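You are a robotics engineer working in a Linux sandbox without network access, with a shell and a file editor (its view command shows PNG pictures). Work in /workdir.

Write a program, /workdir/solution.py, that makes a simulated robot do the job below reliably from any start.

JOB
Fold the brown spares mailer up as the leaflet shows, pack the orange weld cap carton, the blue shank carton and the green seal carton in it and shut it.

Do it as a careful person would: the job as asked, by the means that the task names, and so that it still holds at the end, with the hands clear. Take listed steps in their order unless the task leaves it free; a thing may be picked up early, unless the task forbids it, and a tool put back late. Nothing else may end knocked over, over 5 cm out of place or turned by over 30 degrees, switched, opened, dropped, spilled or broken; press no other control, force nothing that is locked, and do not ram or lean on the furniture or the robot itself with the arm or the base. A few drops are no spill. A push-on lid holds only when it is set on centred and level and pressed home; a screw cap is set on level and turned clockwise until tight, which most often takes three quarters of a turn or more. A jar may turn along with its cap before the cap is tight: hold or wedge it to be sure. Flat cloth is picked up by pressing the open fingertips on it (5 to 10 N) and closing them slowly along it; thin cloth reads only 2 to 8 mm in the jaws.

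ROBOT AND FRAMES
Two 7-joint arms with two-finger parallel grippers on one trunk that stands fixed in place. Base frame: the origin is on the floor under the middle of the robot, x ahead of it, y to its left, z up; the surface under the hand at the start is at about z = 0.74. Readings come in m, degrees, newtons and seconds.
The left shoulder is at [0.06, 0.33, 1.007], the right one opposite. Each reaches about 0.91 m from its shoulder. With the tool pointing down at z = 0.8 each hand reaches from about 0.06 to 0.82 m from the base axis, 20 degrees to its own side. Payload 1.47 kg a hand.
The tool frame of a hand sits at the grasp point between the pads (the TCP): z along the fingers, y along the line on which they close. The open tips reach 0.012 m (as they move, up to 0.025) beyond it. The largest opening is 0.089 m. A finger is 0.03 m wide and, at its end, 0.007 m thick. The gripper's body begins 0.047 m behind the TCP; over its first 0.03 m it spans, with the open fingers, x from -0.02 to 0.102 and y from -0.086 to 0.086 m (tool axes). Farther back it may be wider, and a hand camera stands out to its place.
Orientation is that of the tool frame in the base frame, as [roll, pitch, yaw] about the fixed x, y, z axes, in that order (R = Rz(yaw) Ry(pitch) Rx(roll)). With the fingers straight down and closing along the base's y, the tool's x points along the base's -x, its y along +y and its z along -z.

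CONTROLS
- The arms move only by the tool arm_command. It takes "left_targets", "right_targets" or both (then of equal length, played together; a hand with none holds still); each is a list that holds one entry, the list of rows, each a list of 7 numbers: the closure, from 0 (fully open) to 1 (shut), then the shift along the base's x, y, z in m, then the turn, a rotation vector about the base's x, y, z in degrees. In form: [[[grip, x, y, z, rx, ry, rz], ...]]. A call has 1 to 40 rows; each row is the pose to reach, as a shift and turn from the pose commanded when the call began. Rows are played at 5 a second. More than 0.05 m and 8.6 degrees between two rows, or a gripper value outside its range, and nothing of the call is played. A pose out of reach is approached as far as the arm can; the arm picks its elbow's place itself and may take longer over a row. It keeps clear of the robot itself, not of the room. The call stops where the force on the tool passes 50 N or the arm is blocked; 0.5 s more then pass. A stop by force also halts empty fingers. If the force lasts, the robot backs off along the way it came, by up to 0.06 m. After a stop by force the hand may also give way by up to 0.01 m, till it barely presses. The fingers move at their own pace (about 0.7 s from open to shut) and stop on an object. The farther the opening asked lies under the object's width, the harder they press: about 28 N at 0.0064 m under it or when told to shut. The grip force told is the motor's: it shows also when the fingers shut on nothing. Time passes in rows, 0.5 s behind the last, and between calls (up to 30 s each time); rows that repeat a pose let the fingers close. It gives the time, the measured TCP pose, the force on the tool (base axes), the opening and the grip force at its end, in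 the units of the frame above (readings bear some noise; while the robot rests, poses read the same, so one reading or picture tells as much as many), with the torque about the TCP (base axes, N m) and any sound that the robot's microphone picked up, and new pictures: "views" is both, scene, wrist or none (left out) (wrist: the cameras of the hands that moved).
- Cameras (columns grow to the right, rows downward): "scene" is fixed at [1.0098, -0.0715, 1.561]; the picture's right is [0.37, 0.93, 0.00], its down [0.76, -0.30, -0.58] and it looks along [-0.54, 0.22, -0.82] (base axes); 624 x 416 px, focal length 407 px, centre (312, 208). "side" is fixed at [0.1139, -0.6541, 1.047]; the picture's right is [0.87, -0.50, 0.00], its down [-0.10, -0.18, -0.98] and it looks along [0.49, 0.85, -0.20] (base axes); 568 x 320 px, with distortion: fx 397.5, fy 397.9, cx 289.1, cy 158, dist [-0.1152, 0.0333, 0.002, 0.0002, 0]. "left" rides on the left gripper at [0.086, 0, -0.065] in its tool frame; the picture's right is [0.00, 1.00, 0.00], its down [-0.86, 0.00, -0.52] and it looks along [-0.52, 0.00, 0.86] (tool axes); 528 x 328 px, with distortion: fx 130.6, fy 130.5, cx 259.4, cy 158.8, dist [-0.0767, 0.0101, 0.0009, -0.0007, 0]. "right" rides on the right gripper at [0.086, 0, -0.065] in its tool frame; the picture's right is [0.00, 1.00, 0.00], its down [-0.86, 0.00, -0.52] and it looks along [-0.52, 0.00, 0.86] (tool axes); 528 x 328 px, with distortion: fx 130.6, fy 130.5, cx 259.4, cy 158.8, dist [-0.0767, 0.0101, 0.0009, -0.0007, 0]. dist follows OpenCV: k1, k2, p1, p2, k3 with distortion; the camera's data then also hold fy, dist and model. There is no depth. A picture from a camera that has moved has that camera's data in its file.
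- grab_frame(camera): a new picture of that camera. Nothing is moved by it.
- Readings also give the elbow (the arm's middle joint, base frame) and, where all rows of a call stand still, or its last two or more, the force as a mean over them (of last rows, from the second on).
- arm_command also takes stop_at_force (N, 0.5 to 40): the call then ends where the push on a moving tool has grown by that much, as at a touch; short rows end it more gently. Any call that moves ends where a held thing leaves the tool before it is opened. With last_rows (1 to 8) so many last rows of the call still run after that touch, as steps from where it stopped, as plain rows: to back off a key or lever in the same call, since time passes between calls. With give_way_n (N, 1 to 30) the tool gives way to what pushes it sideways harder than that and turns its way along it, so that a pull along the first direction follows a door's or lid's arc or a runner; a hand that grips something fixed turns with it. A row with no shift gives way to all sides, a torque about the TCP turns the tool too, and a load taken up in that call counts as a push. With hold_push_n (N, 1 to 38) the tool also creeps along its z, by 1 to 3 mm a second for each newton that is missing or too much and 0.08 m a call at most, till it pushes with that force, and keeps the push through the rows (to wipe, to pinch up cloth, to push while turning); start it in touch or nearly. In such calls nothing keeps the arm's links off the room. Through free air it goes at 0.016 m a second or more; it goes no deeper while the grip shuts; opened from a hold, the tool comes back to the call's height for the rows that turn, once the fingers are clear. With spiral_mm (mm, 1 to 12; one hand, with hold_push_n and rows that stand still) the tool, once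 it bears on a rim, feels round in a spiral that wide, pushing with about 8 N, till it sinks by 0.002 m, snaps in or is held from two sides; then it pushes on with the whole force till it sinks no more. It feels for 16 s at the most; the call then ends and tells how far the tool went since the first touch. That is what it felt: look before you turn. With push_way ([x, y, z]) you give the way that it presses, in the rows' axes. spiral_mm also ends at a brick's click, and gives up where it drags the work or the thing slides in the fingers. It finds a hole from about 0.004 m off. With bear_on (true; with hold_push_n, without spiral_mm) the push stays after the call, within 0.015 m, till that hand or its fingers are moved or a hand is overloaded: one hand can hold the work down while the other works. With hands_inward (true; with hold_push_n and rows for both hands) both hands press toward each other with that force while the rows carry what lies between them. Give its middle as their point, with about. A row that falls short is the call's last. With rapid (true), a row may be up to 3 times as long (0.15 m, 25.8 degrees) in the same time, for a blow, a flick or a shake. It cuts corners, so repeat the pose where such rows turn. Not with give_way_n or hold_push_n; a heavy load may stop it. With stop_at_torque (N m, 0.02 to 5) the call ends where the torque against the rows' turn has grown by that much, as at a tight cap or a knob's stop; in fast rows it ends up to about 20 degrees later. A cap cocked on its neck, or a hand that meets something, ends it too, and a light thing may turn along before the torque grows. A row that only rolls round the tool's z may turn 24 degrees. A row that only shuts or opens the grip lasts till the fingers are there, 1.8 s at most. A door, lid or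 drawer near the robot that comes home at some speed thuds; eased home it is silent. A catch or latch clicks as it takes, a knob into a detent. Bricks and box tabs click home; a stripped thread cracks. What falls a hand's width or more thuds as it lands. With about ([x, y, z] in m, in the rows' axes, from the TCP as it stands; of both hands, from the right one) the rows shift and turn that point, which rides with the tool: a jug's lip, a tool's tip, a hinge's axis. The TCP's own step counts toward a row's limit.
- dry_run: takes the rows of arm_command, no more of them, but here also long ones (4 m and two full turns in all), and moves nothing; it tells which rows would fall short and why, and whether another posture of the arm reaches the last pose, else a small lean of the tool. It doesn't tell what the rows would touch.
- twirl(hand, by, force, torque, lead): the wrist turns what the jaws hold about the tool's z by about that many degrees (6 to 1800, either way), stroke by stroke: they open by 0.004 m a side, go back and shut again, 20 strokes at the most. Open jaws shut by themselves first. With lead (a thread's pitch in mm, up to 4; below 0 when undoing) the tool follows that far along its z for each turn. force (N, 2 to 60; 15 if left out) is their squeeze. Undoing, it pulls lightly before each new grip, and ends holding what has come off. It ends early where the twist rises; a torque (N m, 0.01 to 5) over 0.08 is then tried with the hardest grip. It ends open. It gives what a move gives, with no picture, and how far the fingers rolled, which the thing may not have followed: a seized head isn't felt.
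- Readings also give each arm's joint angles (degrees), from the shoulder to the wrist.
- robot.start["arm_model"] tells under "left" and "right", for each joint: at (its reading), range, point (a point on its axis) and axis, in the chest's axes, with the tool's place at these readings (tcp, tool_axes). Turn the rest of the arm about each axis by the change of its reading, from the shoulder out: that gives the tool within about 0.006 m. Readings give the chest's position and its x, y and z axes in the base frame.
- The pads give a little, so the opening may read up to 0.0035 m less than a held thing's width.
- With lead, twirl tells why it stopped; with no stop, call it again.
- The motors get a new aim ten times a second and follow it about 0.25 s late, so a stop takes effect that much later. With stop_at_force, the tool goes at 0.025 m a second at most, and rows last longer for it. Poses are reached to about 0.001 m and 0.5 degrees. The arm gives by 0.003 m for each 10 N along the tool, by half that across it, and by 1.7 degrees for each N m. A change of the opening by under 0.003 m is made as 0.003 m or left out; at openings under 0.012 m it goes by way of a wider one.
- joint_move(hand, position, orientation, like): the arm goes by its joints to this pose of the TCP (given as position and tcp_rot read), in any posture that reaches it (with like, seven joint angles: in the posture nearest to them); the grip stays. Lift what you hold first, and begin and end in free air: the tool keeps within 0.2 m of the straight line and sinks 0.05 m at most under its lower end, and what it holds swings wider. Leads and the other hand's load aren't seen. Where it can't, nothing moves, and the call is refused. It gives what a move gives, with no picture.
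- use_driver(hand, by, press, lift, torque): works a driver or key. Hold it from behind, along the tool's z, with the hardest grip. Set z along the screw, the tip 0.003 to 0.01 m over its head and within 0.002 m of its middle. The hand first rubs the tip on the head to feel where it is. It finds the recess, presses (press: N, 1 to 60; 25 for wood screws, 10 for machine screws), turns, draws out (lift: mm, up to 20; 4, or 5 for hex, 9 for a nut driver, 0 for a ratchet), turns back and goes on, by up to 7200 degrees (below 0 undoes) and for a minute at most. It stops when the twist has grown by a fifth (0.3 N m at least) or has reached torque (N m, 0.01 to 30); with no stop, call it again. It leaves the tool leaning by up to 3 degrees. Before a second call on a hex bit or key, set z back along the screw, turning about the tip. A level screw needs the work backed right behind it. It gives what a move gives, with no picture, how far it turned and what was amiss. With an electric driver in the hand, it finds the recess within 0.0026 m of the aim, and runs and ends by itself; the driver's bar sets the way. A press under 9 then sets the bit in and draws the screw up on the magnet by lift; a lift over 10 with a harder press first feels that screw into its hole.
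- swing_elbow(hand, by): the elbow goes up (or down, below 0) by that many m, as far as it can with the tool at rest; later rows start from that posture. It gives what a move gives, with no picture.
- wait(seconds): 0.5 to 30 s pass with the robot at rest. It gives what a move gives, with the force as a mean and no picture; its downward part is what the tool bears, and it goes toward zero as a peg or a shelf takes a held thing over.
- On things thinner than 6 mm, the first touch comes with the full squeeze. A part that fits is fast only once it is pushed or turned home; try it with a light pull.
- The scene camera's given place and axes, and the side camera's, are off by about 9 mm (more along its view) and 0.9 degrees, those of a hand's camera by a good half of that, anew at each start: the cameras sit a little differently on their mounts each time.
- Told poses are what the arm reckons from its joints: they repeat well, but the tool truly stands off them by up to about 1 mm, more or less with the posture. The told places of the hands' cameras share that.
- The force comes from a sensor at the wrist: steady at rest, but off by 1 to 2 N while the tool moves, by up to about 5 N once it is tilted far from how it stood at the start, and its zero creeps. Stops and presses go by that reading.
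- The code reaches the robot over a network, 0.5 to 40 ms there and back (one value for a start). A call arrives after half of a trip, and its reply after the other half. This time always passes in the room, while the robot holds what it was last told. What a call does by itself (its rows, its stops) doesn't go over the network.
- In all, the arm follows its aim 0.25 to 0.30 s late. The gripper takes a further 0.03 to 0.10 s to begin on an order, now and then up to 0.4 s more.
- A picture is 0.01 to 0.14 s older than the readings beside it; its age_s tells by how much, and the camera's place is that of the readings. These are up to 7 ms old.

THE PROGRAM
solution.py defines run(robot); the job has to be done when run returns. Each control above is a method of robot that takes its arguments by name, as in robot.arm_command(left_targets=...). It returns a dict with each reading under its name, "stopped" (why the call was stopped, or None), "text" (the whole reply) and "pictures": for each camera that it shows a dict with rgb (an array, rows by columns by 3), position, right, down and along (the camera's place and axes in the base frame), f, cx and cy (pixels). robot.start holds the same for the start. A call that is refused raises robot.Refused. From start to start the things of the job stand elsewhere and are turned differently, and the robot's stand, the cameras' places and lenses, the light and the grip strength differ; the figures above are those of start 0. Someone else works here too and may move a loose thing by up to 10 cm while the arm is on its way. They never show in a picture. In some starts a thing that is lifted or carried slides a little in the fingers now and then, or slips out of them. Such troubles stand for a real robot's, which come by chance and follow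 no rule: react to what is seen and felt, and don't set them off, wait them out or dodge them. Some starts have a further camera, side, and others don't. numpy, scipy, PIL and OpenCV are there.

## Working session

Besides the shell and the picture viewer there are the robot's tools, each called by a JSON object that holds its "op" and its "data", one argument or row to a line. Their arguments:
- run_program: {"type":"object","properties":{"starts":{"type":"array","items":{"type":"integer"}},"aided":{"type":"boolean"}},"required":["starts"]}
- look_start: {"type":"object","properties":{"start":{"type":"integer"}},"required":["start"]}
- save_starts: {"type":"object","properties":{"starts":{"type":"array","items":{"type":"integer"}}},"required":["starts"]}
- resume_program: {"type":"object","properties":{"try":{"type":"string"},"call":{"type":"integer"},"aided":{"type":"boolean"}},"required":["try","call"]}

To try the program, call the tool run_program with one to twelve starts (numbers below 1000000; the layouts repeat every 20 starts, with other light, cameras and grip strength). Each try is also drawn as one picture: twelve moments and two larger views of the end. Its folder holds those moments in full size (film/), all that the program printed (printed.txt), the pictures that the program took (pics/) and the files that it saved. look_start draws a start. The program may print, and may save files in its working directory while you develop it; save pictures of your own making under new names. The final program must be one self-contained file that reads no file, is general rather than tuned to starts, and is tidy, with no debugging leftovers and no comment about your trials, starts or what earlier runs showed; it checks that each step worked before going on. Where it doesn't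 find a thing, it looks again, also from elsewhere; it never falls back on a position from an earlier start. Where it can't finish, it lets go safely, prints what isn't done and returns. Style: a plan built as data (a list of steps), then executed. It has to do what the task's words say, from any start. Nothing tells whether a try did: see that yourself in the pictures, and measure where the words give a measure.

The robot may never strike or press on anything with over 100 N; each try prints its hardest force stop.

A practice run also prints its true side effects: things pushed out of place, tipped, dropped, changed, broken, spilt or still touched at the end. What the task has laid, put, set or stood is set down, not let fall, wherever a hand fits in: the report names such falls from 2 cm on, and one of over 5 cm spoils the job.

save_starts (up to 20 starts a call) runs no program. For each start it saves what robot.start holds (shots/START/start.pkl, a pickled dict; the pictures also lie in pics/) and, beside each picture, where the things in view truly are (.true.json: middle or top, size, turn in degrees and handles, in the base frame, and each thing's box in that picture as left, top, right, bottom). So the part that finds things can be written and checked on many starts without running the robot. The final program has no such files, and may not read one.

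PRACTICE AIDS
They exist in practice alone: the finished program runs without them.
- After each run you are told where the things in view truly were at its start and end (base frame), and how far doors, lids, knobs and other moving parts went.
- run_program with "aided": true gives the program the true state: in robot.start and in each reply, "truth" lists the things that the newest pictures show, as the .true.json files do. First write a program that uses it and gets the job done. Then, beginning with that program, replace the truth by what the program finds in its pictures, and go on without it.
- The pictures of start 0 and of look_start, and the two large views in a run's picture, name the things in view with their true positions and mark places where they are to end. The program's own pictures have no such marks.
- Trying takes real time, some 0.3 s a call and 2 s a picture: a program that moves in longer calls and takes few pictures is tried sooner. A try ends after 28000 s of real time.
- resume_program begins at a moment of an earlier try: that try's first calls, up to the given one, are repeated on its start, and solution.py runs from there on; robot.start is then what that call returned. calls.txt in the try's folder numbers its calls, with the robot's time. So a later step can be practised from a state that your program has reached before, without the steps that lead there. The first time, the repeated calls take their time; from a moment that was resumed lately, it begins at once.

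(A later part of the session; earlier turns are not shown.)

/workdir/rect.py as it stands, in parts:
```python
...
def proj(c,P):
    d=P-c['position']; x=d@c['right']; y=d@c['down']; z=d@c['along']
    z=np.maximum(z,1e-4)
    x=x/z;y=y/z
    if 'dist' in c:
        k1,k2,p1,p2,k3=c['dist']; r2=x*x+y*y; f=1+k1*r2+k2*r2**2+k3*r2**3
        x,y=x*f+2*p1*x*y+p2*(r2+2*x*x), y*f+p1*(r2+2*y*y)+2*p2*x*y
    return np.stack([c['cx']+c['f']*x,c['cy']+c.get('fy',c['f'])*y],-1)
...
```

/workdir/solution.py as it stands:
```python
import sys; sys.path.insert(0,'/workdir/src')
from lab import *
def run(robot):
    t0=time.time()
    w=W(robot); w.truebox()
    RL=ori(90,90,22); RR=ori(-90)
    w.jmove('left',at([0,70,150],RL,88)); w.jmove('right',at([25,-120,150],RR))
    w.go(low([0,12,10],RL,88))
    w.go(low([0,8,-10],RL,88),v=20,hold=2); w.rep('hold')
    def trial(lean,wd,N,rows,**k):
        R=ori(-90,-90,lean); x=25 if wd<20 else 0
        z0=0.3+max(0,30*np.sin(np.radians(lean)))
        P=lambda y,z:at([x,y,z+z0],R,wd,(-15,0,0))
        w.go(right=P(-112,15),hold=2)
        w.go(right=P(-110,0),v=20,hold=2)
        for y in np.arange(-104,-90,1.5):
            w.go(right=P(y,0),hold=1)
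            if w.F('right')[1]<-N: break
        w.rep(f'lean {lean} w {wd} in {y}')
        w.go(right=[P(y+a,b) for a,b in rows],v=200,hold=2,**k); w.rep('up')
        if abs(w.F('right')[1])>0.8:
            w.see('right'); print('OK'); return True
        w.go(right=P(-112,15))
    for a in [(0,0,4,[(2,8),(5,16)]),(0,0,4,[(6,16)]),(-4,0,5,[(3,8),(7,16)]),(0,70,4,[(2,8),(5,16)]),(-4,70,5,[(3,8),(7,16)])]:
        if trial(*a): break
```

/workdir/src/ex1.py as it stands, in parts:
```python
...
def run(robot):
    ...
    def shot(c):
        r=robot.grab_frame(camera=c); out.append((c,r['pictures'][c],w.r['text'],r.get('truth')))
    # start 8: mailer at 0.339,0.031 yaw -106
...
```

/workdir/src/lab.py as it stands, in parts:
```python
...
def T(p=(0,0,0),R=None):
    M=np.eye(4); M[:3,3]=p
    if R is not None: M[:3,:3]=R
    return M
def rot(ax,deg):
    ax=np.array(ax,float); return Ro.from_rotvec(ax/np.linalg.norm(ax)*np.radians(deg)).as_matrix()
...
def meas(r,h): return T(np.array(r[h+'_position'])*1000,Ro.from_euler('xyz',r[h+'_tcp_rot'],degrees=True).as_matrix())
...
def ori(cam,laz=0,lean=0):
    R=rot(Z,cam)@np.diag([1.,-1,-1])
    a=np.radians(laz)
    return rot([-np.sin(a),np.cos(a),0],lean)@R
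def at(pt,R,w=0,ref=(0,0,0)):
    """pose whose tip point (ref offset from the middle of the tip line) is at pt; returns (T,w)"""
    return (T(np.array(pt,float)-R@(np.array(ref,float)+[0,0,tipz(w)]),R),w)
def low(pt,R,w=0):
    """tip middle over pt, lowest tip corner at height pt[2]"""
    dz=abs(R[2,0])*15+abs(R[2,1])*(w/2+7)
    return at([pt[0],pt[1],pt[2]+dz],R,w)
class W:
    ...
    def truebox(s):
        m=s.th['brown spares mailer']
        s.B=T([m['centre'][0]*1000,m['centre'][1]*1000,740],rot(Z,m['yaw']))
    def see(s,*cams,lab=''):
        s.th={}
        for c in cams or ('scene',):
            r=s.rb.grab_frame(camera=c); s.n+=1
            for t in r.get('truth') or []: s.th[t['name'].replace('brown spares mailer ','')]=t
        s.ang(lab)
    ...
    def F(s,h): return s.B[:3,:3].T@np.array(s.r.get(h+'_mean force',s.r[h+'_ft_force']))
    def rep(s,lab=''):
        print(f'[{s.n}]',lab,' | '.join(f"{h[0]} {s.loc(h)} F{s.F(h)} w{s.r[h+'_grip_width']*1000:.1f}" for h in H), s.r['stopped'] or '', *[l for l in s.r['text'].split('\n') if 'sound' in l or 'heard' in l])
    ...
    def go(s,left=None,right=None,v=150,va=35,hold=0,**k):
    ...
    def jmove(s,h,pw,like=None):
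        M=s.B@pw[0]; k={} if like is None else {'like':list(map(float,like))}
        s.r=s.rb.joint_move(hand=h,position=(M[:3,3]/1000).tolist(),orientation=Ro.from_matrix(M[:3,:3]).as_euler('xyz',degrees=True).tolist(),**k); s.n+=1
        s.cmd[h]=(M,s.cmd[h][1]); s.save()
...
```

```bash
cd /workdir; for r in 010 011 012 013 015; do echo == $r; sed -n 5,22p runs/${r}*/solution.py | cut -c1-150; head -24 runs/${r}*/log.txt | sed 's/w89.[0-9]//; s/  */ /g' | cut -c1-120; done
```

```text
== 010
    w=W(robot); w.truebox()
    RL=ori(90,90,15); RR=ori(-90)
    w.jmove('left',at([0,70,150],RL,88)); w.jmove('right',at([25,-120,150],RR))
    w.go(low([0,45,10],RL,88))
    w.go(low([0,43,-6],RL,88),v=20,hold=2); w.rep('hold')
    P=lambda y,z,R=RR:at([25,y,z],R,0,(-15,0,0))
    w.go(right=P(-112,15),hold=2)
    w.go(right=P(-112,0),v=20,hold=2); w.rep('down')
    for y in range(-105,-97):
        w.go(right=P(y,0),hold=2); w.rep(f'in {y}')
        if w.F('right')[1]<-3: break
    r=-54.1-y
    arc=lambda a:P(-54.1-r*np.cos(np.radians(a)),r*np.sin(np.radians(a)))
    for b in (0,9,18,27,36):
        w.go(right=[arc(a) for a in range(b+3,b+10,3)],v=30,hold=2); w.rep(f'{b+9}'); 
    w.see('right')
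    z=25
    w.go(right=P(-54.1-30,z),v=30,hold=2); w.rep('slide'); w.see('right')
[4] hold l [ 0.3 45. 5.9] F[-2. -4.2 15. ] | r [ 25.8 -119.8 162.9] F[ 0.1 -0.1 -0.1] w88.8 
[6] down l [ 0.3 45. 5.9] F[-1.8 -3.8 14.8] | r [ 26. -126.4 0.1] F[ 0.2 -0.1 -0.2] w0.0 
[7] in -105 l [ 0.4 45.1 5.9] F[-1.7 -3.7 14.8] | r [ 25.7 -119.3 0.2] F[ 0.1 -0. -0.2] w0.0 
[8] in -104 l [ 0.4 45.2 5.9] F[-1.7 -3.6 14.7] | r [ 25.4 -118.4 0. ] F[-0.1 -0.8 0. ] w0.0 
[9] in -103 l [ 0.4 45.2 5.9] F[-1.6 -3.5 14.6] | r [ 25.4 -118.4 0. ] F[ 0.5 -2.6 0.5] w0.0 
[10] in -102 l [ 0.4 45.5 5.9] F[-1.4 -2.7 14.1] | r [ 25.7 -118. 0. ] F[ 0.1 -3.4 0.5] w0.0 
[11] 9 l [ 0.6 46.1 5.8] F[-1. -2. 13.7] | r [ 26.1 -117.5 7.1] F[ 0. -2.9 -0.2] w0.0 
[12] 18 l [ 0.7 46.6 5.8] F[-0.9 -1.3 13.3] | r [ 26.2 -116.8 14.3] F[ 0.7 -3.8 -0.4] w0.0 
[13] 27 l [ 0.7 46.7 5.9] F[-0.6 -0.3 12.7] | r [ 26.1 -115.6 20.9] F[ 0.7 -7.3 -0.4] w0.0 
[14] 36 l [ 0.4 48.7 5.9] F[-0.5 3.5 10.6] | r [ 26.3 -112.4 26.7] F[ 1.5 -8.8 0.2] w0.0 
[15] 45 l [ 0.1 49.2 5.8] F[-0.7 4.6 9.8] | r [ 26.6 -108.5 33. ] F[ 2. -9.7 0.8] w0.0 
[16] [0.453, 0.048, 0.751] -98.0 11 bw=11 fw=4 low=2 row=2
[17] slide l [-0.1 48.2 5.5] F[-1. 2.7 10.5] | r [ 25.3 -99.2 25. ] F[0. 0. 0.1] w0.0 
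[18] [0.453, 0.048, 0.742] -98.0 0 fw=1
[19] push -70 l [-0.1 48.1 5.5] F[-1. 2.5 10.6] | r [ 25.2 -83.8 21.2] F[-0.4 0.3 -0.4] w0.0 
[20] [0.453, 0.048, 0.742] -98.0 0 fw=1
[21] back l [-0.1 48.1 5.5] F[-1. 2.5 10.7] | r [ 25.5 -117.6 9.6] F[-0.3 0.2 -0.1] w0.0 
[22] [0.453, 0.048, 0.742] -98.0 0 fw=1
[24] push -56 l [-0.1 48.1 5.5] F[-1. 2.4 10.7] | r [ 25.3 -69.6 21.7] F[-0.6 0.2 -0.4] w0.0 
[25] [0.453, 0.048, 0.742] -98.0 0 fw=1
[26] back l [-0.1 48. 5.5] F[-1. 2.3 10.7] | r [ 25.4 -117.9 9.3] F[-0.8 0. -0.2] w0.0 
[27] [0.453, 0.048, 0.742] -98.0 0 fw=1
[29] push -42 l [-0.1 48. 5.4] F[-1. 2.2 10.7] | r [ 25.3 -56.3 21. ] F[-0.6 0.3 -0.1] w0.0 
[30] [0.453, 0.048, 0.742] -98.0 0 fw=1
== 011
    w=W(robot); w.truebox()
    RL=ori(90,90,22); RR=ori(-90)
    w.jmove('left',at([0,70,150],RL,88)); w.jmove('right',at([25,-120,150],RR))
    w.go(low([0,12,10],RL,88))
    w.go(low([0,10,-6],RL,88),v=20,hold=2); w.rep('hold')
    P=lambda y,z,R=RR:at([25,y,z],R,0,(-15,0,0))
    w.go(right=P(-112,15),hold=2)
    w.go(right=P(-112,0),v=20,hold=2); w.rep('down')
    for y in range(-105,-97):
        w.go(right=P(y,0),hold=2); w.rep(f'in {y}')
        if w.F('right')[1]<-3: break
    r=-54.1-y
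    arc=lambda a:P(-54.1-r*np.cos(np.radians(a)),r*np.sin(np.radians(a)))
    for b in (0,9,18,27,36):
        w.go(right=[arc(a) for a in range(b+3,b+10,3)],v=30,hold=2); w.rep(f'{b+9}'); 
    w.see('right')
    z=25
    w.go(right=P(-54.1-30,z),v=30,hold=2); w.rep('slide'); w.see('right')
[4] hold l [ 0.8 11.6 8.2] F[-2.7 -3. 15.7] | r [ 25.2 -120.4 162.3] F[ 0.1 -0. -0.1] w88.8 
[6] down l [ 0.9 11.6 8.1] F[-2.7 -2.7 15.9] | r [ 25.2 -127. 0. ] F[ 0. 0.1 -0.2] w0.0 
[7] in -105 l [ 0.9 11.6 8.1] F[-2.6 -2.7 15.9] | r [ 25. -120.3 0.3] F[ 0.2 -0.1 -0. ] w0.0 
[8] in -104 l [ 0.9 11.6 8.1] F[-2.6 -2.7 15.9] | r [ 24.6 -119. 0.2] F[ 0.1 -0.2 0. ] w0.0 
[9] in -103 l [ 0.9 11.6 8.1] F[-2.5 -2.6 15.8] | r [ 25. -119. 0.3] F[-0.5 -1.7 -0.1] w0.0 
[10] in -102 l [ 1.2 12. 8.1] F[-2.4 -2.3 15.5] | r [ 25.3 -118.7 0.4] F[-0. -3.9 0.6] w0.0 
[11] 9 l [ 1.2 12.1 8.1] F[-2.3 -2.3 15.6] | r [ 24.7 -116.7 7.4] F[-0.2 0.1 -0.1] w0.0 
[12] 18 l [ 1.2 12.1 8.1] F[-2.2 -2.3 15.6] | r [ 25. -114.9 14.9] F[-0.1 0.2 -0.1] w0.0 
[13] 27 l [ 1.2 12.1 8.1] F[-2.2 -2.3 15.6] | r [ 24.8 -112.2 21.9] F[-0. -0.4 -0.4] w0.0 
[14] 36 l [ 1.1 12.2 8.2] F[-2.2 -2.2 15.6] | r [ 25.2 -108.4 28.1] F[ 0.1 0.1 -0.1] w0.0 
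[15] 45 l [ 1.1 12.2 8.2] F[-2.2 -2.2 15.5] | r [ 25.4 -103.1 34. ] F[-0. -0. 0.1] w0.0 
[16] [0.446, 0.049, 0.741] -99.0 0 fw=1
[17] slide l [ 1.1 12.2 8.2] F[-2.1 -2.1 15.5] | r [ 25.1 -99.4 25.4] F[0. 0.1 0. ] w0.0 
[18] [0.446, 0.049, 0.741] -99.0 0 fw=1
[19] push -70 l [ 1.1 12.3 8.2] F[-2.1 -2.1 15.5] | r [ 25. -84.3 22. ] F[-0.5 0.3 -0.3] w0.0 
[20] [0.446, 0.049, 0.741] -99.0 0 fw=1
[21] back l [ 1.1 12.3 8.2] F[-2.1 -2. 15.5] | r [ 25.8 -117.9 9.7] F[-0.5 0.2 -0.2] w0.0 
[22] [0.446, 0.049, 0.741] -99.0 0 fw=1
[24] push -56 l [ 1.1 12.3 8.2] F[-2. -2. 15.4] | r [ 25.4 -69.8 21.7] F[-0.4 0. -0.3] w0.0 
[25] [0.446, 0.049, 0.741] -99.0 0 fw=1
[26] back l [ 1.2 12.3 8.2] F[-2. -2.1 15.5] | r [ 25.4 -117.7 9.4] F[-0.5 0. -0.1] w0.0 
[27] [0.446, 0.049, 0.741] -99.0 0 fw=1
[29] push -42 l [ 1.2 12.3 8.2] F[-1.9 -2. 15.4] | r [ 25.2 -56.4 21.9] F[-0.5 0.1 -0.1] w0.0 
[30] [0.446, 0.049, 0.741] -99.0 0 fw=1
== 012
    w=W(robot); w.truebox()
    RL=ori(90,90,22); RR=ori(-90)
    w.jmove('left',at([0,70,150],RL,88)); w.jmove('right',at([25,-120,150],RR))
    w.go(low([0,12,10],RL,88))
    w.go(low([0,10,-8],RL,88),v=20,hold=2); w.rep('hold')
    P=lambda y,z,R=RR:at([25,y,z],R,0,(-15,0,0))
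    w.go(right=P(-112,15),hold=2)
    w.go(right=P(-112,0),v=20,hold=2); w.rep('down')
    for y in range(-105,-97):
        w.go(right=P(y,0),hold=2); w.rep(f'in {y}')
        if w.F('right')[1]<-6: break
    r=-54.1-y
    arc=lambda a:P(-54.1-r*np.cos(np.radians(a)),r*np.sin(np.radians(a)))
    for b in (2,4,6,8,10,13,16,20,25,30,35,40,45,50):
        w.go(right=arc(b),v=30,hold=2); w.rep(f'{b}'); 
        if abs(w.F('right')[1])<0.5: break
    w.see('right')
    print(time.time()-t0)
[4] hold l [ 0.4 12. 8. ] F[-4.1 -4.7 19.9] | r [ 25.4 -120.3 162.3] F[ 0.1 -0.1 -0.1] w88.8 
[6] down l [ 0.6 12. 8. ] F[-3.9 -4.4 20.2] | r [ 25.5 -127.1 0.3] F[ 0. 0.1 -0.2] w0.0 
[7] in -105 l [ 0.6 12. 8. ] F[-3.9 -4.5 20.2] | r [ 25.3 -120.2 0. ] F[ 0.3 -0.1 0.1] w0.0 
[8] in -104 l [ 0.6 12. 8. ] F[-3.8 -4.4 20.1] | r [ 24.8 -119.4 0.1] F[ 0.1 -0.4 0.1] w0.0 
[9] in -103 l [ 0.6 12.1 8. ] F[-3.7 -4.3 20.1] | r [ 25.2 -119.4 0.1] F[-0.4 -1.5 -0.1] w0.0 
[10] in -102 l [ 1.2 12.2 8.1] F[-2.9 -3.3 19.4] | r [ 25.5 -118.9 0.1] F[ 0. -3.5 0.5] w0.0 
[11] in -101 l [ 1.2 12.3 8.1] F[-2.7 -3. 19.3] | r [ 25.5 -118.8 0.1] F[ 1.1 -5. 1.5] w0.0 
[12] in -100 l [ 1.3 12.6 8.1] F[-2.1 -2.1 18.8] | r [ 25.9 -117.8 0.2] F[ 0.3 -5.3 1.2] w0.0 
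[13] in -99 l [ 1.4 12.7 8.1] F[-1.8 -1.9 18.6] | r [ 25.9 -117.7 0.2] F[ 0.2 -6. 1.6] w0.0 
[14] 2 l [ 1.4 13.1 8.2] F[-1.5 -1.4 18.4] | r [ 26. -117.4 0.4] F[-0.3 -5.2 0. ] w0.0 
[15] 4 l [ 1.4 13.2 8.2] F[-1.4 -1.2 18.3] | r [ 25.8 -117.3 1.5] F[ 0.3 -6. -0.7] w0.0 
[16] 6 l [ 1.5 13.6 8.2] F[-1.5 -1.2 18.4] | r [ 25.9 -117.1 3.1] F[ 0.5 -5.5 -1. ] w0.0 
[17] 8 l [ 1.7 13.9 7.9] F[-1.9 -1.6 18.7] | r [ 25.3 -113.9 6.2] F[-0.1 0. 0.1] w0.0 
[18] [0.448, 0.048, 0.741] -99.0 0 fw=1
42.876463651657104
== 013
    w=W(robot); w.truebox()
    RL=ori(180,180,20); RR=ori(0,-90,3.5)
    w.jmove('left',at([-60,0,150],RL,88)); w.jmove('right',at([35,-90,150],RR))
    w.go(low([-45,0,10],RL,88))
    w.go(low([-47,0,-9],RL,88),v=20,hold=2); w.rep('hold')
    wd=60; ref=(0,wd/2,0) if (RR@[0,1,0])[1]<0 else (0,-wd/2,0)
    P=lambda y,z,R=RR:at([35,y,z],R,wd,ref)
    w.go(right=P(-112,15),hold=2)
    w.go(right=P(-112,0),v=20,hold=2); w.rep('down')
    for y in range(-105,-97):
        w.go(right=P(y,0),hold=2); w.rep(f'in {y}')
        if w.F('right')[1]<-4: break
    r=-54.1-y
    arc=lambda a:P(-54.1-r*np.cos(np.radians(a)),r*np.sin(np.radians(a)))
    for b in (2,4,6,8,10,13,16,20,25,30,35,40,45,50):
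        w.go(right=arc(b),v=30,hold=2); w.rep(f'{b}'); 
        if abs(w.F('right')[1])<0.5: break
    w.see('right')
[4] hold l [-45.7 1.4 7.3] F[ 1.4 -6.8 22.7] | r [ 34.8 -91.1 162.6] F[ 0.1 0.1 -0.1] w88.8 
[6] down l [-45.7 1.6 7.3] F[ 1.5 -6.3 22.6] | r [ 35.4 -82.6 2.4] F[-0.3 0.1 0.1] w59.9 
[7] in -105 l [-45.7 1.6 7.3] F[ 1.6 -6.2 22.5] | r [ 35. -75.3 2.4] F[-0.3 -0.6 2.1] w60.5 
[8] in -104 l [-45.7 1.7 7.3] F[ 1.6 -6.2 22.5] | r [ 35.7 -75.2 2.3] F[-0.2 -0.3 0.4] w59.9 
[9] in -103 l [-45.7 1.7 7.3] F[ 1.6 -6.1 22.4] | r [ 35.5 -73.6 2.3] F[-0.2 -1.1 2. ] w60.5 
[10] in -102 l [-45.7 1.8 7.3] F[ 1.6 -5.9 22.3] | r [ 35.2 -73.2 2.5] F[ 0.5 -2.6 0.7] w60.8 
[11] in -101 l [-45.8 2.4 7. ] F[ 1.7 -4.7 21.6] | r [ 35.4 -72.4 2.4] F[-0. -3. 0.5] w60.8 
[12] in -100 l [-46. 2.8 7. ] F[ 1.7 -4. 21.3] | r [ 35.5 -71.7 2.3] F[-0. -3.5 0.8] w60.8 
[13] in -99 l [-46.4 3.2 7.2] F[ 1.6 -3.4 20.8] | r [ 35.3 -70.7 2.4] F[ 1. -3.9 1.2] w60.8 
[14] in -98 l [-46.4 3.2 7.2] F[ 1.6 -3.4 20.8] | r [ 35.4 -70.6 2.4] F[ 0.2 -4.2 1.2] w60.8 
[15] 2 l [-46.4 3.2 7.2] F[ 1.6 -3.5 20.8] | r [ 35.4 -70.6 2.6] F[-0.2 -3.8 -0.2] w60.8 
[16] 4 l [-46.6 3.5 7.1] F[ 1.5 -3.2 20.5] | r [ 35.3 -70. 4.3] F[ 0.2 -3.4 -0.7] w60.8 
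[17] 6 l [-46.6 3.5 7.1] F[ 1.5 -3.2 20.5] | r [ 35.5 -69.7 5.2] F[-0.6 -3.3 -1.2] w60.8 
[18] 8 l [-46.6 3.5 7.1] F[ 1.4 -3.2 20.5] | r [ 35.6 -69.6 6.6] F[ 0.3 -3.7 -1.1] w60.8 
[19] 10 l [-46.6 3.5 7.1] F[ 1.5 -3.2 20.5] | r [ 35. -67.2 9.6] F[-0.2 -0.5 -0.3] w59.9 
[20] 13 l [-46.6 3.5 7.1] F[ 1.5 -3.2 20.5] | r [ 35.4 -67.4 12. ] F[-0.1 -0.1 -0.1] w59.9 
[21] [0.449, 0.05, 0.741] -98.0 0 fw=1
41.105390548706055
== 015
    w=W(robot); w.truebox()
    RL=ori(90,90,22); RR=ori(-90)
    w.jmove('left',at([0,70,150],RL,88)); w.jmove('right',at([25,-120,150],RR))
    w.go(low([0,12,10],RL,88))
    w.go(low([0,8,-11],RL,88),v=20,hold=2); w.rep('hold')
    P=lambda y,z,R=RR:at([25,y,z],R,0,(-15,0,0))
    w.go(right=P(-112,15),hold=2)
    w.go(right=P(-112,-.5),v=20,hold=2); w.rep('down')
    for y in np.arange(-104,-90,1.5):
        w.go(right=P(y,-.5),hold=2); w.rep(f'in {y}')
        if w.F('right')[1]<-9: break
    r=-54.1-y
    arc=lambda a:P(-54.1-r*np.cos(np.radians(a)),r*np.sin(np.radians(a)))
    w.go(right=[arc(a) for a in (6,12,18)],v=100,hold=2); w.rep('18'); w.see('right')
    for b in (25,35,45):
        w.go(right=arc(b),v=30,hold=2); w.rep(f'{b}'); 
    w.see('right')
    if abs(w.F('right')[1])<0.3: return
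[4] hold l [ 1.7 10.4 8. ] F[-6. -5.2 25.4] | r [ 25.2 -120.6 162.3] F[ 0.1 -0. -0.1] w88.8 
[6] down l [ 1.9 10.5 7.9] F[-5.3 -4.8 25.1] | r [ 24.9 -127.5 -0.1] F[ 0.4 -0. 1.1] w0.0 
[7] in -104.0 l [ 1.9 10.6 7.9] F[-5.1 -4.5 25. ] | r [ 25.5 -119.6 -0.1] F[ 0.6 -1.7 0.3] w0.0 
[8] in -102.5 l [ 1.9 10.6 7.8] F[-5. -4.5 24.9] | r [ 25.5 -119.5 -0.1] F[ 1.1 -3.1 0.4] w0.0 
[9] in -101.0 l [ 2. 10.7 7.8] F[-4.8 -4.1 24.7] | r [ 25.6 -119.4 -0.1] F[ 1.3 -5.9 1.3] w0.0 
[10] in -99.5 l [ 2.1 10.9 7.8] F[-4.4 -3.4 24.4] | r [ 25.6 -119.1 0. ] F[ 2.1 -7.8 2.4] w0.0 
[11] in -98.0 l [ 2.1 11.2 7.8] F[-4.2 -2.7 24. ] | r [ 25.6 -118.8 0. ] F[ 3.7 -10.4 5.6] w0.0 
[12] 18 l [ 2.4 12.4 7.5] F[-2.9 -0.3 22.6] | r [ 25. -111.4 13.8] F[-0.1 0.3 0. ] w0.0 
[13] [0.448, 0.049, 0.741] -99.0 0 fw=1
[14] 25 l [ 2.4 12.4 7.5] F[-2.9 -0.3 22.6] | r [ 25. -109.1 18.7] F[-0.1 0.1 0. ] w0.0 
[15] 35 l [ 2.4 12.4 7.5] F[-2.8 -0.3 22.6] | r [ 25.3 -105.3 25.2] F[-0.1 0.2 0.1] w0.0 
[16] 45 l [ 2.4 12.4 7.5] F[-2.9 -0.3 22.6] | r [ 24.7 -100.2 31.1] F[-0. 0.2 -0.1] w0.0 
[17] [0.448, 0.049, 0.741] -99.0 0 fw=1
```

```bash
cd /workdir; cat > top.py <<'E'
import pickle,sys,numpy as np,cv2
from rect import *
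ims=[]
for s in map(int,sys.argv[2:]):
    st=pickle.load(open(f'shots/{s}/start.pkl','rb'))
    res=0.003
    c=st['pictures']['scene']
    # columns: base y from +0.6 to -0.6 ; rows: x from 1.1 to 0
    ys=np.arange(0.6,-0.6,-res); xs=np.arange(1.1,0.0,-res)
    Y,X=np.meshgrid(ys,xs); P=np.stack([X,Y,X*0+.74],-1)
    uv=proj(c,P).astype(np.float32)
    im=cv2.remap(c['rgb'],uv[...,0],uv[...,1],cv2.INTER_LINEAR)[:,:,::-1].copy()
    for x in np.arange(0.1,1.05,0.1):
        r=int((1.1-x)/res); cv2.line(im,(195,r),(205,r),(0,0,255)); cv2.putText(im,f'{x:.1f}',(0,r+4),0,.35,(0,255,255))
    cv2.putText(im,str(s),(360,20),0,.7,(0,255,255),2)
    ims.append(im)
while len(ims)%4: ims.append(ims[0]*0)
cv2.imwrite(sys.argv[1],np.vstack([np.hstack(ims[i:i+4]) for i in range(0,len(ims),4)]))
E
python3 top.py v/t0.png 0 1 2 3 4 5 6 7 8 9 10 11; python3 top.py v/t1.png 12 13 14 15 16 17 18 19
```

```text
(no output)
```

View /workdir/v/t0.png

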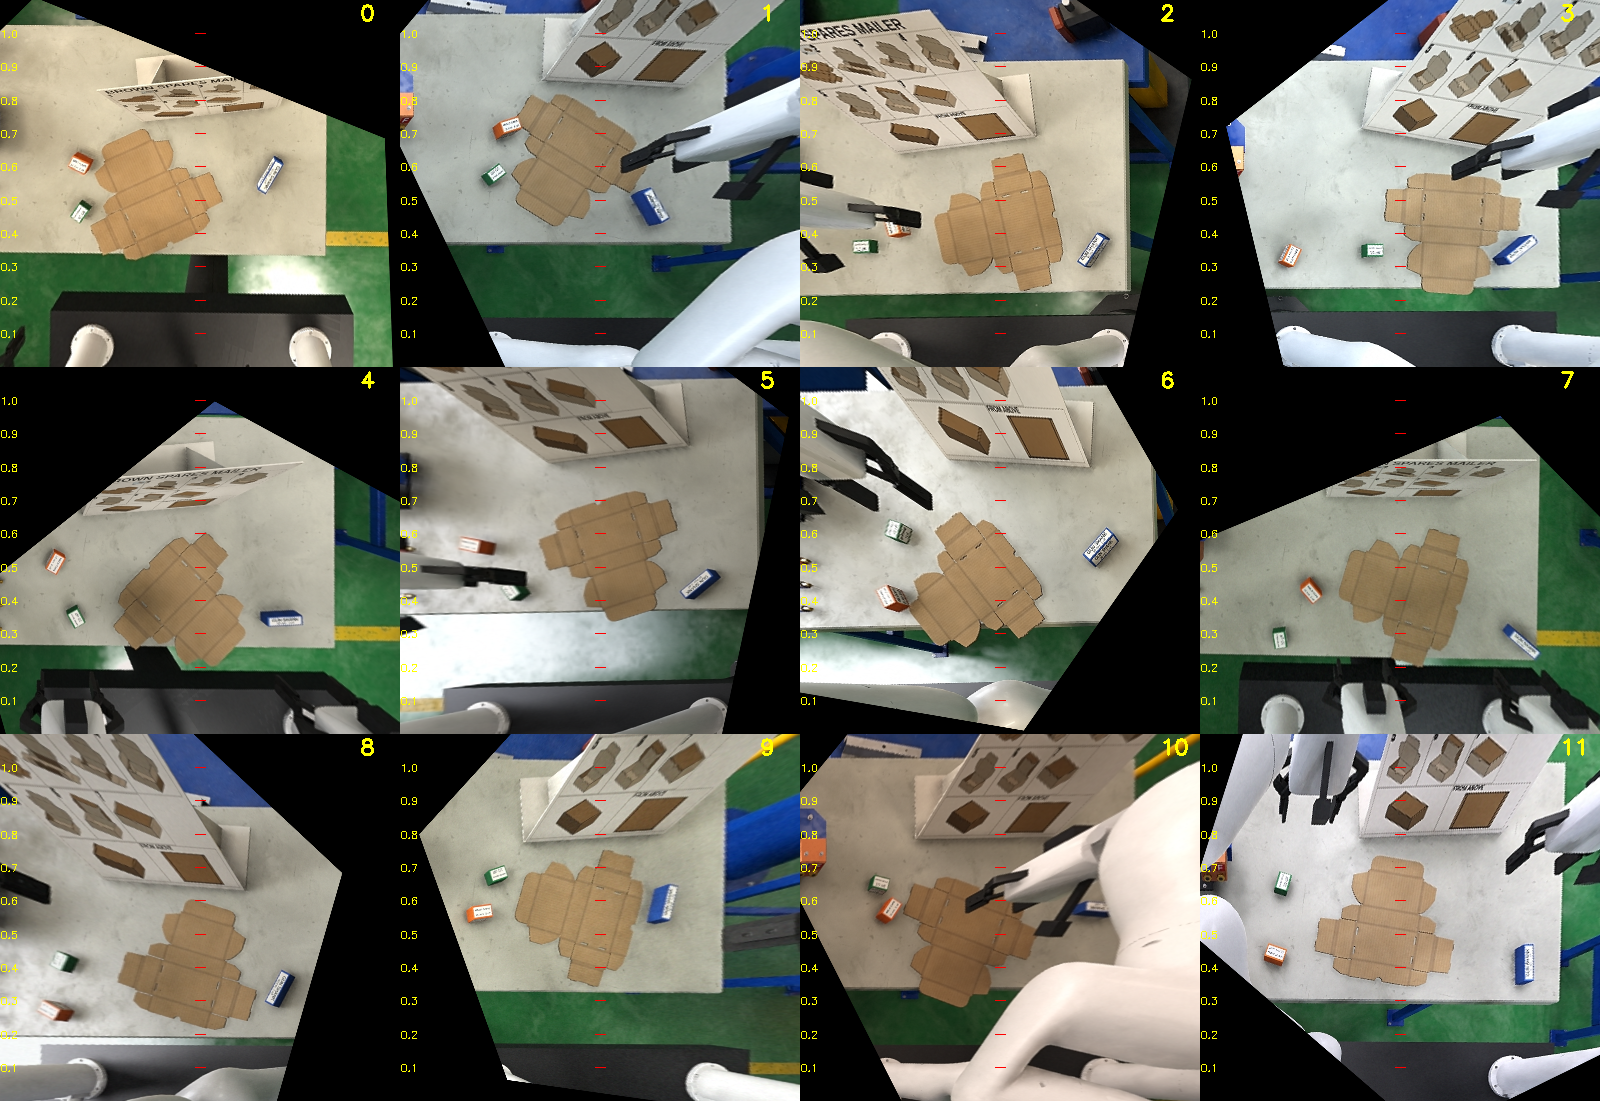

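View /workdir/v/t1.png

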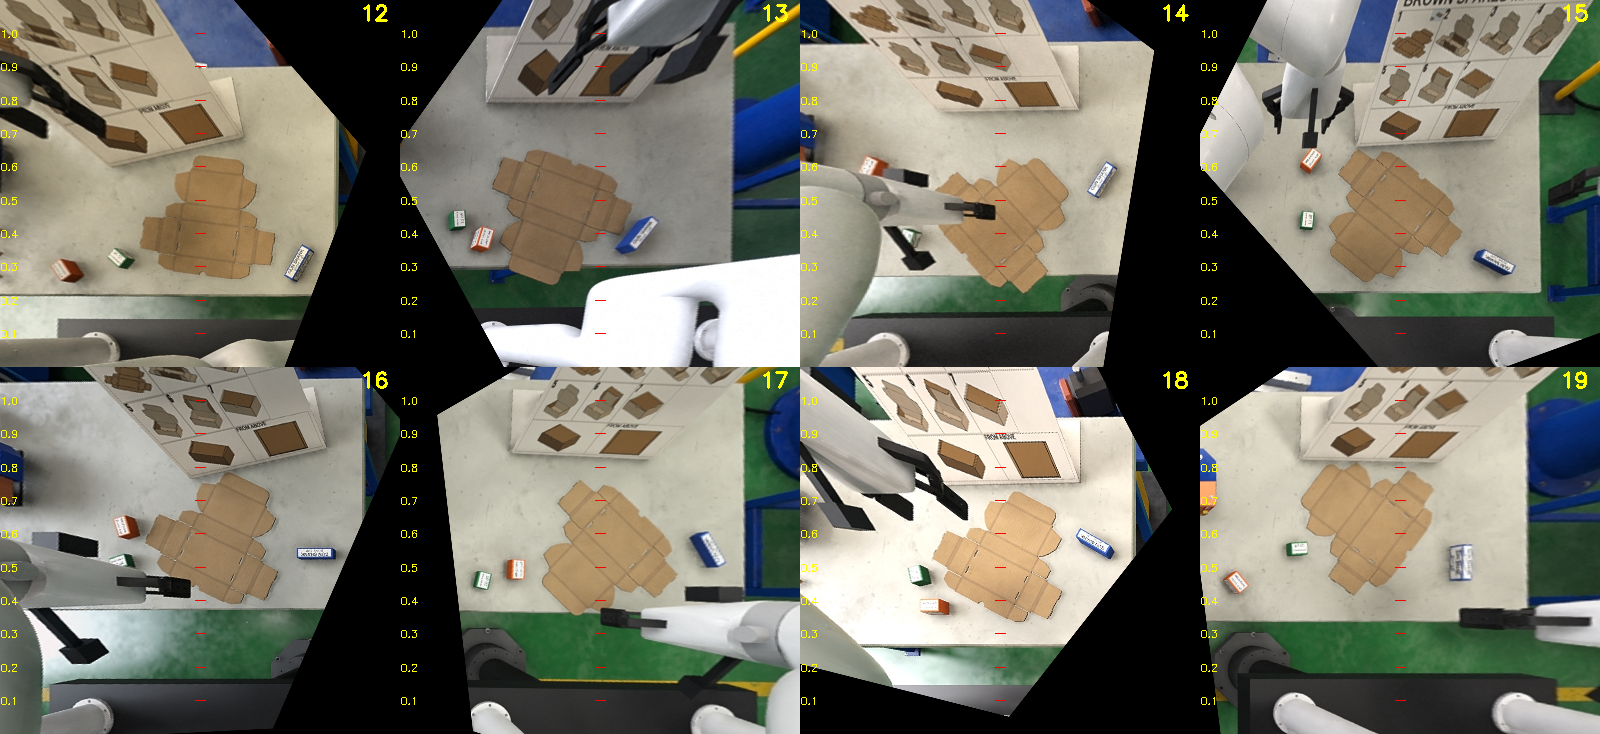

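```bash
cd /workdir
cat > src/ex10.py <<'E'
import sys; sys.path.insert(0,'/workdir/src')
from lab import *
def run(robot):
    w=W(robot); w.truebox()
    RL=ori(180,180,25)
    w.jmove('left',at([-60,0,150],RL,88)); w.jmove('right',at([45,-110,150],ori(-90)))
    w.go(low([-50,0,10],RL,88))
    w.go(low([-52,0,-7],RL,88),v=20,hold=2); w.rep('hold')
    def poke(name,R,wd,ref,N,follow,z0=0,top=22):
        def P(y,a=0,z=z0):
            M=at([50,y,z],R,wd,ref)[0]; h=np.array([0,-54.1,1.25])
            Q=rot(X,-a); p=np.array([50,y,z]); d=Q@(p-h)+h
            return at(d,rot(X,-a*follow)@R,wd,ref)
        w.go(right=P(-114,0,20),hold=1)
        w.go(right=P(-109),v=30,hold=2); w.rep(name+' down'); F0=w.F('right')
        for y in np.arange(-105.5,-97,1):
            w.go(right=P(y),hold=2)
            if w.F('right')[1]-F0[1]<-N: break
        w.rep(f'in {y}')
        for a in ((3,6),(9,12),(16,20)):
            w.go(right=[P(y,b) for b in a],v=30,hold=2); w.rep(f'  {a}')
            if w.F('right')[1]-F0[1]>-0.4 and w.F('right')[2]-F0[2]>-0.4: break
        w.see('right')
        w.go(right=P(-114,0,20),hold=1); w.see('right')
    poke('side vert',ori(-90),0,(-15,0,0),1.8,0)
    poke('side over',ori(-90,90,10),0,(-15,0,0),2.2,0.5)
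    R=ori(0,90,10); ref=(0,30,0) if (R@[0,1,0])[1]<0 else (0,-30,0)
    poke('pad over',R,0,(0,0,0) if 0 else (0,0,0),2.2,0.5) if 0 else None
E
cp src/ex10.py solution.py
```

```text
(no output)
```

{"op": "run_program", "data": {
  "starts": [11],
  "aided": true
}}

```text
start 11: the program ran to its end; ended at 30 s after 24 calls; force stops 0; side effects: spares mailer is still touched; picture: runs/018_start11/film.png
truly, at the start (base frame, m): brown spares mailer middle [0.445, 0.05, 0.741], turned -99.0 degrees; orange weld cap carton middle [0.409, 0.374, 0.753], turned 71.0 degrees; brown spares mailer inside top [0.449, 0.05, 0.743], turned -99.0 degrees; blue shank carton middle [0.387, -0.355, 0.753], turned 2.0 degrees; green seal carton middle [0.615, 0.353, 0.75], turned -17.0 degrees; brown spares mailer right wall top middle [0.422, -0.096, 0.741], turned to 0.0 degrees (shut 90.0, open 0.0); brown spares mailer right inner wall middle [0.418, -0.124, 0.741], turned to 0.0 degrees (shut 90.0, open 0.0); brown spares mailer right outer wall middle [0.427, -0.067, 0.741], turned to -0.0 degrees (shut 90.0, open 0.0); brown spares mailer right back ear middle [0.505, -0.074, 0.741], turned to 0.0 degrees (shut 90.0, open 0.0); brown spares mailer right front ear middle [0.35, -0.049, 0.741], turned to -0.0 degrees (shut 90.0, open 0.0); brown spares mailer left inner wall middle [0.473, 0.224, 0.741], turned to 0.0 degrees (shut 90.0, open 0.0); brown spares mailer right lid wing middle [0.586, -0.074, 0.741], turned to 0.0 degrees (shut 90.0, open 0.0); brown spares mailer left wall top middle [0.468, 0.196, 0.741], turned to 0.0 degrees (shut 90.0, open 0.0); brown spares mailer back wall middle [0.524, 0.038, 0.741], turned to -0.0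 degrees (shut 90.0, open 0.0); brown spares mailer left back ear middle [0.54, 0.15, 0.741], turned to 0.0 degrees (shut 90.0, open 0.0); brown spares mailer left outer wall middle [0.464, 0.168, 0.741], turned to -0.0 degrees (shut 90.0, open 0.0)
truly, at the end (base frame, m): brown spares mailer middle [0.447, 0.05, 0.741], turned -99.0 degrees; orange weld cap carton middle [0.409, 0.374, 0.753], turned 71.0 degrees; brown spares mailer inside top [0.451, 0.05, 0.743], turned -99.0 degrees; blue shank carton middle [0.387, -0.355, 0.753], turned 2.0 degrees; green seal carton middle [0.615, 0.353, 0.75], turned -17.0 degrees; brown spares mailer left outer wall middle [0.465, 0.168, 0.742], turned to 0.0 degrees (shut 90.0, open 0.0); brown spares mailer front wall middle [0.369, 0.062, 0.742], turned to 1.4 degrees (shut 90.0, open 0.0); brown spares mailer right front ear middle [0.353, -0.05, 0.742], turned to 0.0 degrees (shut 90.0, open 0.0); brown spares mailer left wall top middle [0.469, 0.196, 0.742], turned to -0.0 degrees (shut 90.0, open 0.0); brown spares mailer left back ear middle [0.541, 0.151, 0.742], turned to 0.0 degrees (shut 90.0, open 0.0); brown spares mailer back wall middle [0.526, 0.038, 0.741], turned to -0.0 degrees (shut 90.0, open 0.0); brown spares mailer left front ear middle [0.387, 0.174, 0.742], turned to 0.0 degrees (shut 90.0, open 0.0); brown spares mailer left inner wall middle [0.474, 0.224, 0.742], turned to -0.0 degrees (shut 90.0, open 0.0); brown spares mailer right outer wall middle [0.43, -0.067, 0.742], turned to 0.0 degrees (shut 90.0, open 0.0); brown spares mailer left lid wing middle [0.619, 0.126, 0.742], turned to 0.0 degrees (shut 90.0, open 0.0); brown spares mailer right wall top middle [0.425, -0.096, 0.742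], turned to -0.0 degrees (shut 90.0, open 0.0)
truly, parts that move: brown spares mailer right wall top turns from 90 (shut) to 0 (open) degrees: 0 at the start, 0 to 0 on the way, -0 at the end; brown spares mailer right inner wall turns from 90 (shut) to 0 (open) degrees: 0 at the start, 0 to 0 on the way, 0 at the end; brown spares mailer right outer wall turns from 90 (shut) to 0 (open) degrees: -0 at the start, -0 to -0 on the way, 0 at the end; brown spares mailer right back ear turns from 90 (shut) to 0 (open) degrees: 0 at the start, 0 to 0 on the way, 0 at the end; brown spares mailer right front ear turns from 90 (shut) to 0 (open) degrees: -0 at the start, -0 to -0 on the way, 0 at the end; brown spares mailer left inner wall turns from 90 (shut) to 0 (open) degrees: 0 at the start, 0 to 0 on the way, -0 at the end; brown spares mailer right lid wing turns from 90 (shut) to 0 (open) degrees: 0 at the start, 0 to 0 on the way, 0 at the end; brown spares mailer left wall top turns from 90 (shut) to 0 (open) degrees: 0 at the start, 0 to 0 on the way, -0 at the end
```

```bash
cd /workdir; ./L | sed 's/l \[.*| //; s/  */ /g'
```

```text
[4] hold r [ 45.4 -110.4 162.7] F[ 0.3 0.1 -0.1] w88.8 
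[6] side vert down r [ 49.8 -124.2 0.4] F[ 0. -0. 0.1] w0.0 
[10] in -102.5 r [ 50. -118.1 0.4] F[-0.2 -3.2 0.6] w0.0 
[11] (3, 6) r [ 50.2 -118.2 5. ] F[-0.2 -0.1 -0.1] w0.0 
[12] [0.447, 0.05, 0.741] -99.0 0 fw=1
[14] [0.447, 0.05, 0.741] -99.0 0 fw=1
[16] side over down r [ 50.7 -124.2 2.5] F[0.1 0.2 0.2] w0.0 
[20] in -102.5 r [ 50.2 -118. 3. ] F[ 0.1 -2.1 0.5] w0.0 
[21] (3, 6) r [ 50.3 -117.3 8.6] F[ 0.1 -0.1 0.1] w0.0 
[22] [0.447, 0.05, 0.741] -99.0 0 fw=1
[24] [0.447, 0.05, 0.741] -99.0 0 fw=1
```

```bash
cd /workdir; for r in 014; do echo == $r; sed -n 5,24p runs/${r}*/solution.py | cut -c1-150; head -32 runs/${r}*/log.txt | sed 's/l \[.*| //; s/  */ /g' | cut -c1-120; done; echo; head -28 runs/016*/log.txt | sed 's/l \[.*| //; s/  */ /g' | cut -c1-120; sed -n 5,14p runs/016*/solution.py
```

```text
== 014
    w=W(robot); w.truebox()
    RL=ori(0,90,15); RR=ori(0,-90,3.5)
    w.jmove('left',at([0,100,150],RL,0)); w.jmove('right',at([25,-90,150],RR))
    w.go(low([20,90,10],RL,0))
    w.go(low([20,90,-6],RL,0),v=20,hold=2); w.rep('hold')
    wd=60; ref=(0,wd/2,0) if (RR@[0,1,0])[1]<0 else (0,-wd/2,0)
    P=lambda y,z,th=3.5:at([25,y,z],ori(0,-90,th),wd,ref)
    w.go(right=P(-112,15),hold=2)
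    w.go(right=P(-112,0),v=20,hold=2); w.rep('down')
    for y in range(-105,-97):
        w.go(right=P(y,0),hold=2); w.rep(f'in {y}')
        if w.F('right')[1]<-4: break
    for z in (4,8,14,22):
        w.go(right=P(y+z*z/300,z),v=20,hold=2); w.rep(f'{z}'); 
    y+=22*22/300
    for th in (15,30,45):
        w.go(right=P(y,22,th),hold=2); w.rep(f'lean {th}'); 
    w.go(right=P(y+9,11,45),v=20,hold=2); w.rep('under'); w.see('right')
    w.go(left=[low([20,90,15],RL),low([20,25,25],ori(0,90,30))])
    w.go(left=low([20,22,-5],ori(0,90,30)),v=20,hold=2); w.rep('hold'); w.see('right')
[4] hold r [ 25.1 -91. 162.4] F[ 0.1 0.1 -0.1] w88.7 
[6] down r [ 24.7 -82.7 2.5] F[0. 0.3 0.8] w60.0 
[7] in -105 r [ 24.7 -75.2 2.5] F[ 0.3 -0.6 2.1] w60.4 
[8] in -104 r [ 24.7 -74.7 2.4] F[-0. -1.6 2.9] w60.4 
[9] in -103 r [ 24.4 -73.9 2.3] F[-0.3 -1.6 1.1] w60.4 
[10] in -102 r [ 25.5 -73.7 2.4] F[-1. -3.4 0.9] w60.8 
[11] in -101 r [ 25.4 -73.7 2.3] F[-0. -3.9 0.5] w60.8 
[12] in -100 r [ 25.6 -72.9 2.3] F[-0.3 -5. 0.9] w60.8 
[13] 4 r [ 25.5 -72.7 4.9] F[ 0.5 -4.3 -0.1] w60.8 
[14] 8 r [ 25.4 -72.7 8.7] F[ 0.8 -4.1 -0.4] w60.8 
[15] 14 r [ 25.3 -72. 15.6] F[ 0.6 -4.2 -0.1] w60.8 
[16] 22 r [ 25.4 -71.1 22.9] F[-0.5 -4.5 -0.2] w60.8 
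[17] lean 15 r [ 25.7 -71.5 30.4] F[ 0.8 -4.3 -0.2] w60.8 
[18] lean 30 r [ 25.7 -73.9 37.6] F[ 0.5 -4.4 -0.1] w60.8 
[19] lean 45 r [ 25.6 -78.4 44. ] F[ 0.6 -3.9 -0.5] w60.8 
[20] under r [ 26.6 -73.8 32.7] F[ 0.6 -9. 0. ] w61.6 
[21] [0.562, 0.009, 0.744] -15.0 3 bw=2 fw=2
[23] hold r [ 24.6 -68.3 32.6] F[ 0.1 0.1 -0.1] w60.0 
[24] [0.563, 0.014, 0.741] -15.0 0 fw=1
[25] push -90 r [ 24.6 -69. 39.5] F[0.2 0.1 0. ] w60.0 
[26] [0.563, 0.014, 0.741] -15.0 0 fw=1
[27] push -80 r [ 24.6 -58.9 45.9] F[-0.1 0.2 0.1] w60.0 
[28] [0.563, 0.014, 0.741] -15.0 0 fw=1
[29] push -70 r [ 24.4 -48.3 50. ] F[ 0.1 -0. 0.2] w60.0 
[30] [0.563, 0.014, 0.741] -15.0 0 fw=1
[31] back r [ 24. -73.6 29. ] F[0.3 0.2 0.1] w60.0 
[32] [0.563, 0.014, 0.741] -15.0 0 fw=1
[34] push -56 r [ 24.7 -34.8 49.2] F[-0. 0.3 0.1] w60.0 
[35] [0.563, 0.014, 0.741] -15.0 0 fw=1
[36] back r [ 24.6 -73.5 29.3] F[0.2 0. 0.5] w60.0 
[37] [0.563, 0.014, 0.741] -15.0 0 fw=1
[39] push -42 r [ 24.7 -20.4 49.7] F[ 0.2 0.1 -0. ] w60.0 

[4] hold r [160.2 -72.1 162.6] F[ 0. -0. 0.3] w88.8 
[6] down r [165.4 -73.4 0.2] F[-0.2 -0.1 -0.1] w0.0 
[7] in 141 r [156.3 -73.3 0.4] F[ 0.2 -0.1 0. ] w0.0 
[8] in 140 r [155.2 -73.1 0.3] F[ 0.5 -0.4 0.7] w0.0 
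[9] in 139 r [154.7 -72.8 0.5] F[ 0.8 -0.2 0.2] w0.0 
[10] in 138 r [154.7 -72.9 0.6] F[2.7 0.9 0.1] w0.0 
[11] in 137 r [154.7 -72.8 0.5] F[ 4.2 -0.5 0.7] w0.0 
[12] 3 r [154.6 -72.9 2.1] F[ 4. -0.4 -0.1] w0.0 
[13] 6 r [154.8 -73. 4.9] F[ 3.8 -0.3 -0. ] w0.0 
[14] 10 r [154.1 -72.9 7.7] F[5.2 0.4 0.1] w0.0 
[15] 15 r [153.1 -73. 11.9] F[5.1 0.4 0.4] w0.0 
[16] 20 r [152.3 -73.2 16.4] F[5.1 0.7 0.5] w0.0 
[17] 30 r [148.6 -72.7 24.5] F[ 7. -1. 2.5] w0.0 
[18] 40 r [144.4 -72.8 31.1] F[ 7.2 -1.1 4.3] w0.0 
[19] 50 r [137.8 -73. 38.4] F[ 6.4 -1.2 5.9] w0.0 
[20] 60 r [130.8 -72.9 43.5] F[ 5.3 -1.9 7.2] w0.0 
[21] [0.446, 0.05, 0.741] -99.0 0 rfe=60
[23] [0.446, 0.05, 0.741] -99.0 0 rfe=27
[26] push 106 r [119.6 -76.5 18.6] F[-0.2 -0.3 -0.4] w0.0 
[27] [0.446, 0.05, 0.741] -99.0 0 rfe=61
[28] back r [153.3 -76.3 10.1] F[-0.8 0. 0.1] w0.0 
[29] [0.446, 0.05, 0.741] -99.0 0 rfe=30
[31] push 92 r [105.9 -77. 21.5] F[ 0.4 0.3 -0.5] w0.0 
[32] [0.446, 0.05, 0.741] -99.0 0 rfe=88
[33] back r [153.8 -76.5 9.8] F[-0.9 -0. 0.1] w0.0 
[34] [0.446, 0.05, 0.741] -99.0 0 rfe=44
[36] push 78 r [ 91.3 -76.5 21.8] F[0. 0.2 0.4] w0.0 
[37] [0.446, 0.05, 0.741] -99.0 0 rfe=117
    w=W(robot); w.truebox()
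    RL=ori(180,180,15); RR=ori(0)
    w.jmove('left',at([-30,0,150],RL,88)); w.jmove('right',at([160,-72,150],RR))
    w.go(low([-20,-32,10],RL,88))
    w.go(low([-20,-32,-7],RL,88),v=20,hold=2); w.rep('hold')
    P=lambda x,z,R=RR:at([x,-73,z],R,0,(-15,0,0))
    w.go(right=P(150,15),hold=2)
    w.go(right=P(150,0),v=20,hold=2); w.rep('down')
    for x in range(141,130,-1):
        w.go(right=P(x,0),hold=2); w.rep(f'in {x}')
```

```bash
cd /workdir; cat > src/ex11.py <<'E'
import sys; sys.path.insert(0,'/workdir/src')
from lab import *
def run(robot):
    w=W(robot); w.B=T([400,0,740])
    out=[]
    def snap():
        c=robot.grab_frame(camera='right')['pictures']['right']; out.append((c,meas(w.r,'left'),w.r['left_grip_width']))
    # right hand level, looking toward +y at the left hand
    Rr=np.array([[0,0,1.],[-1,0,0],[0,1,0]]).T
    Rr[:,1]=np.cross(Rr[:,2],Rr[:,0])
    Rr=rot(X,20)@Rr
    w.jmove('left',at([0,120,120],ori(90),88)); w.jmove('right',(T([0,-130,170],Rr),88))
    for R in (ori(90),ori(0)):
        for wd in (88,45,0):
            w.go(left=(T([0,120,135],R),wd),hold=5); snap()
    pickle.dump(out,open('out.pkl','wb'))
E
cp src/ex11.py solution.py
```

```text
(no output)
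```

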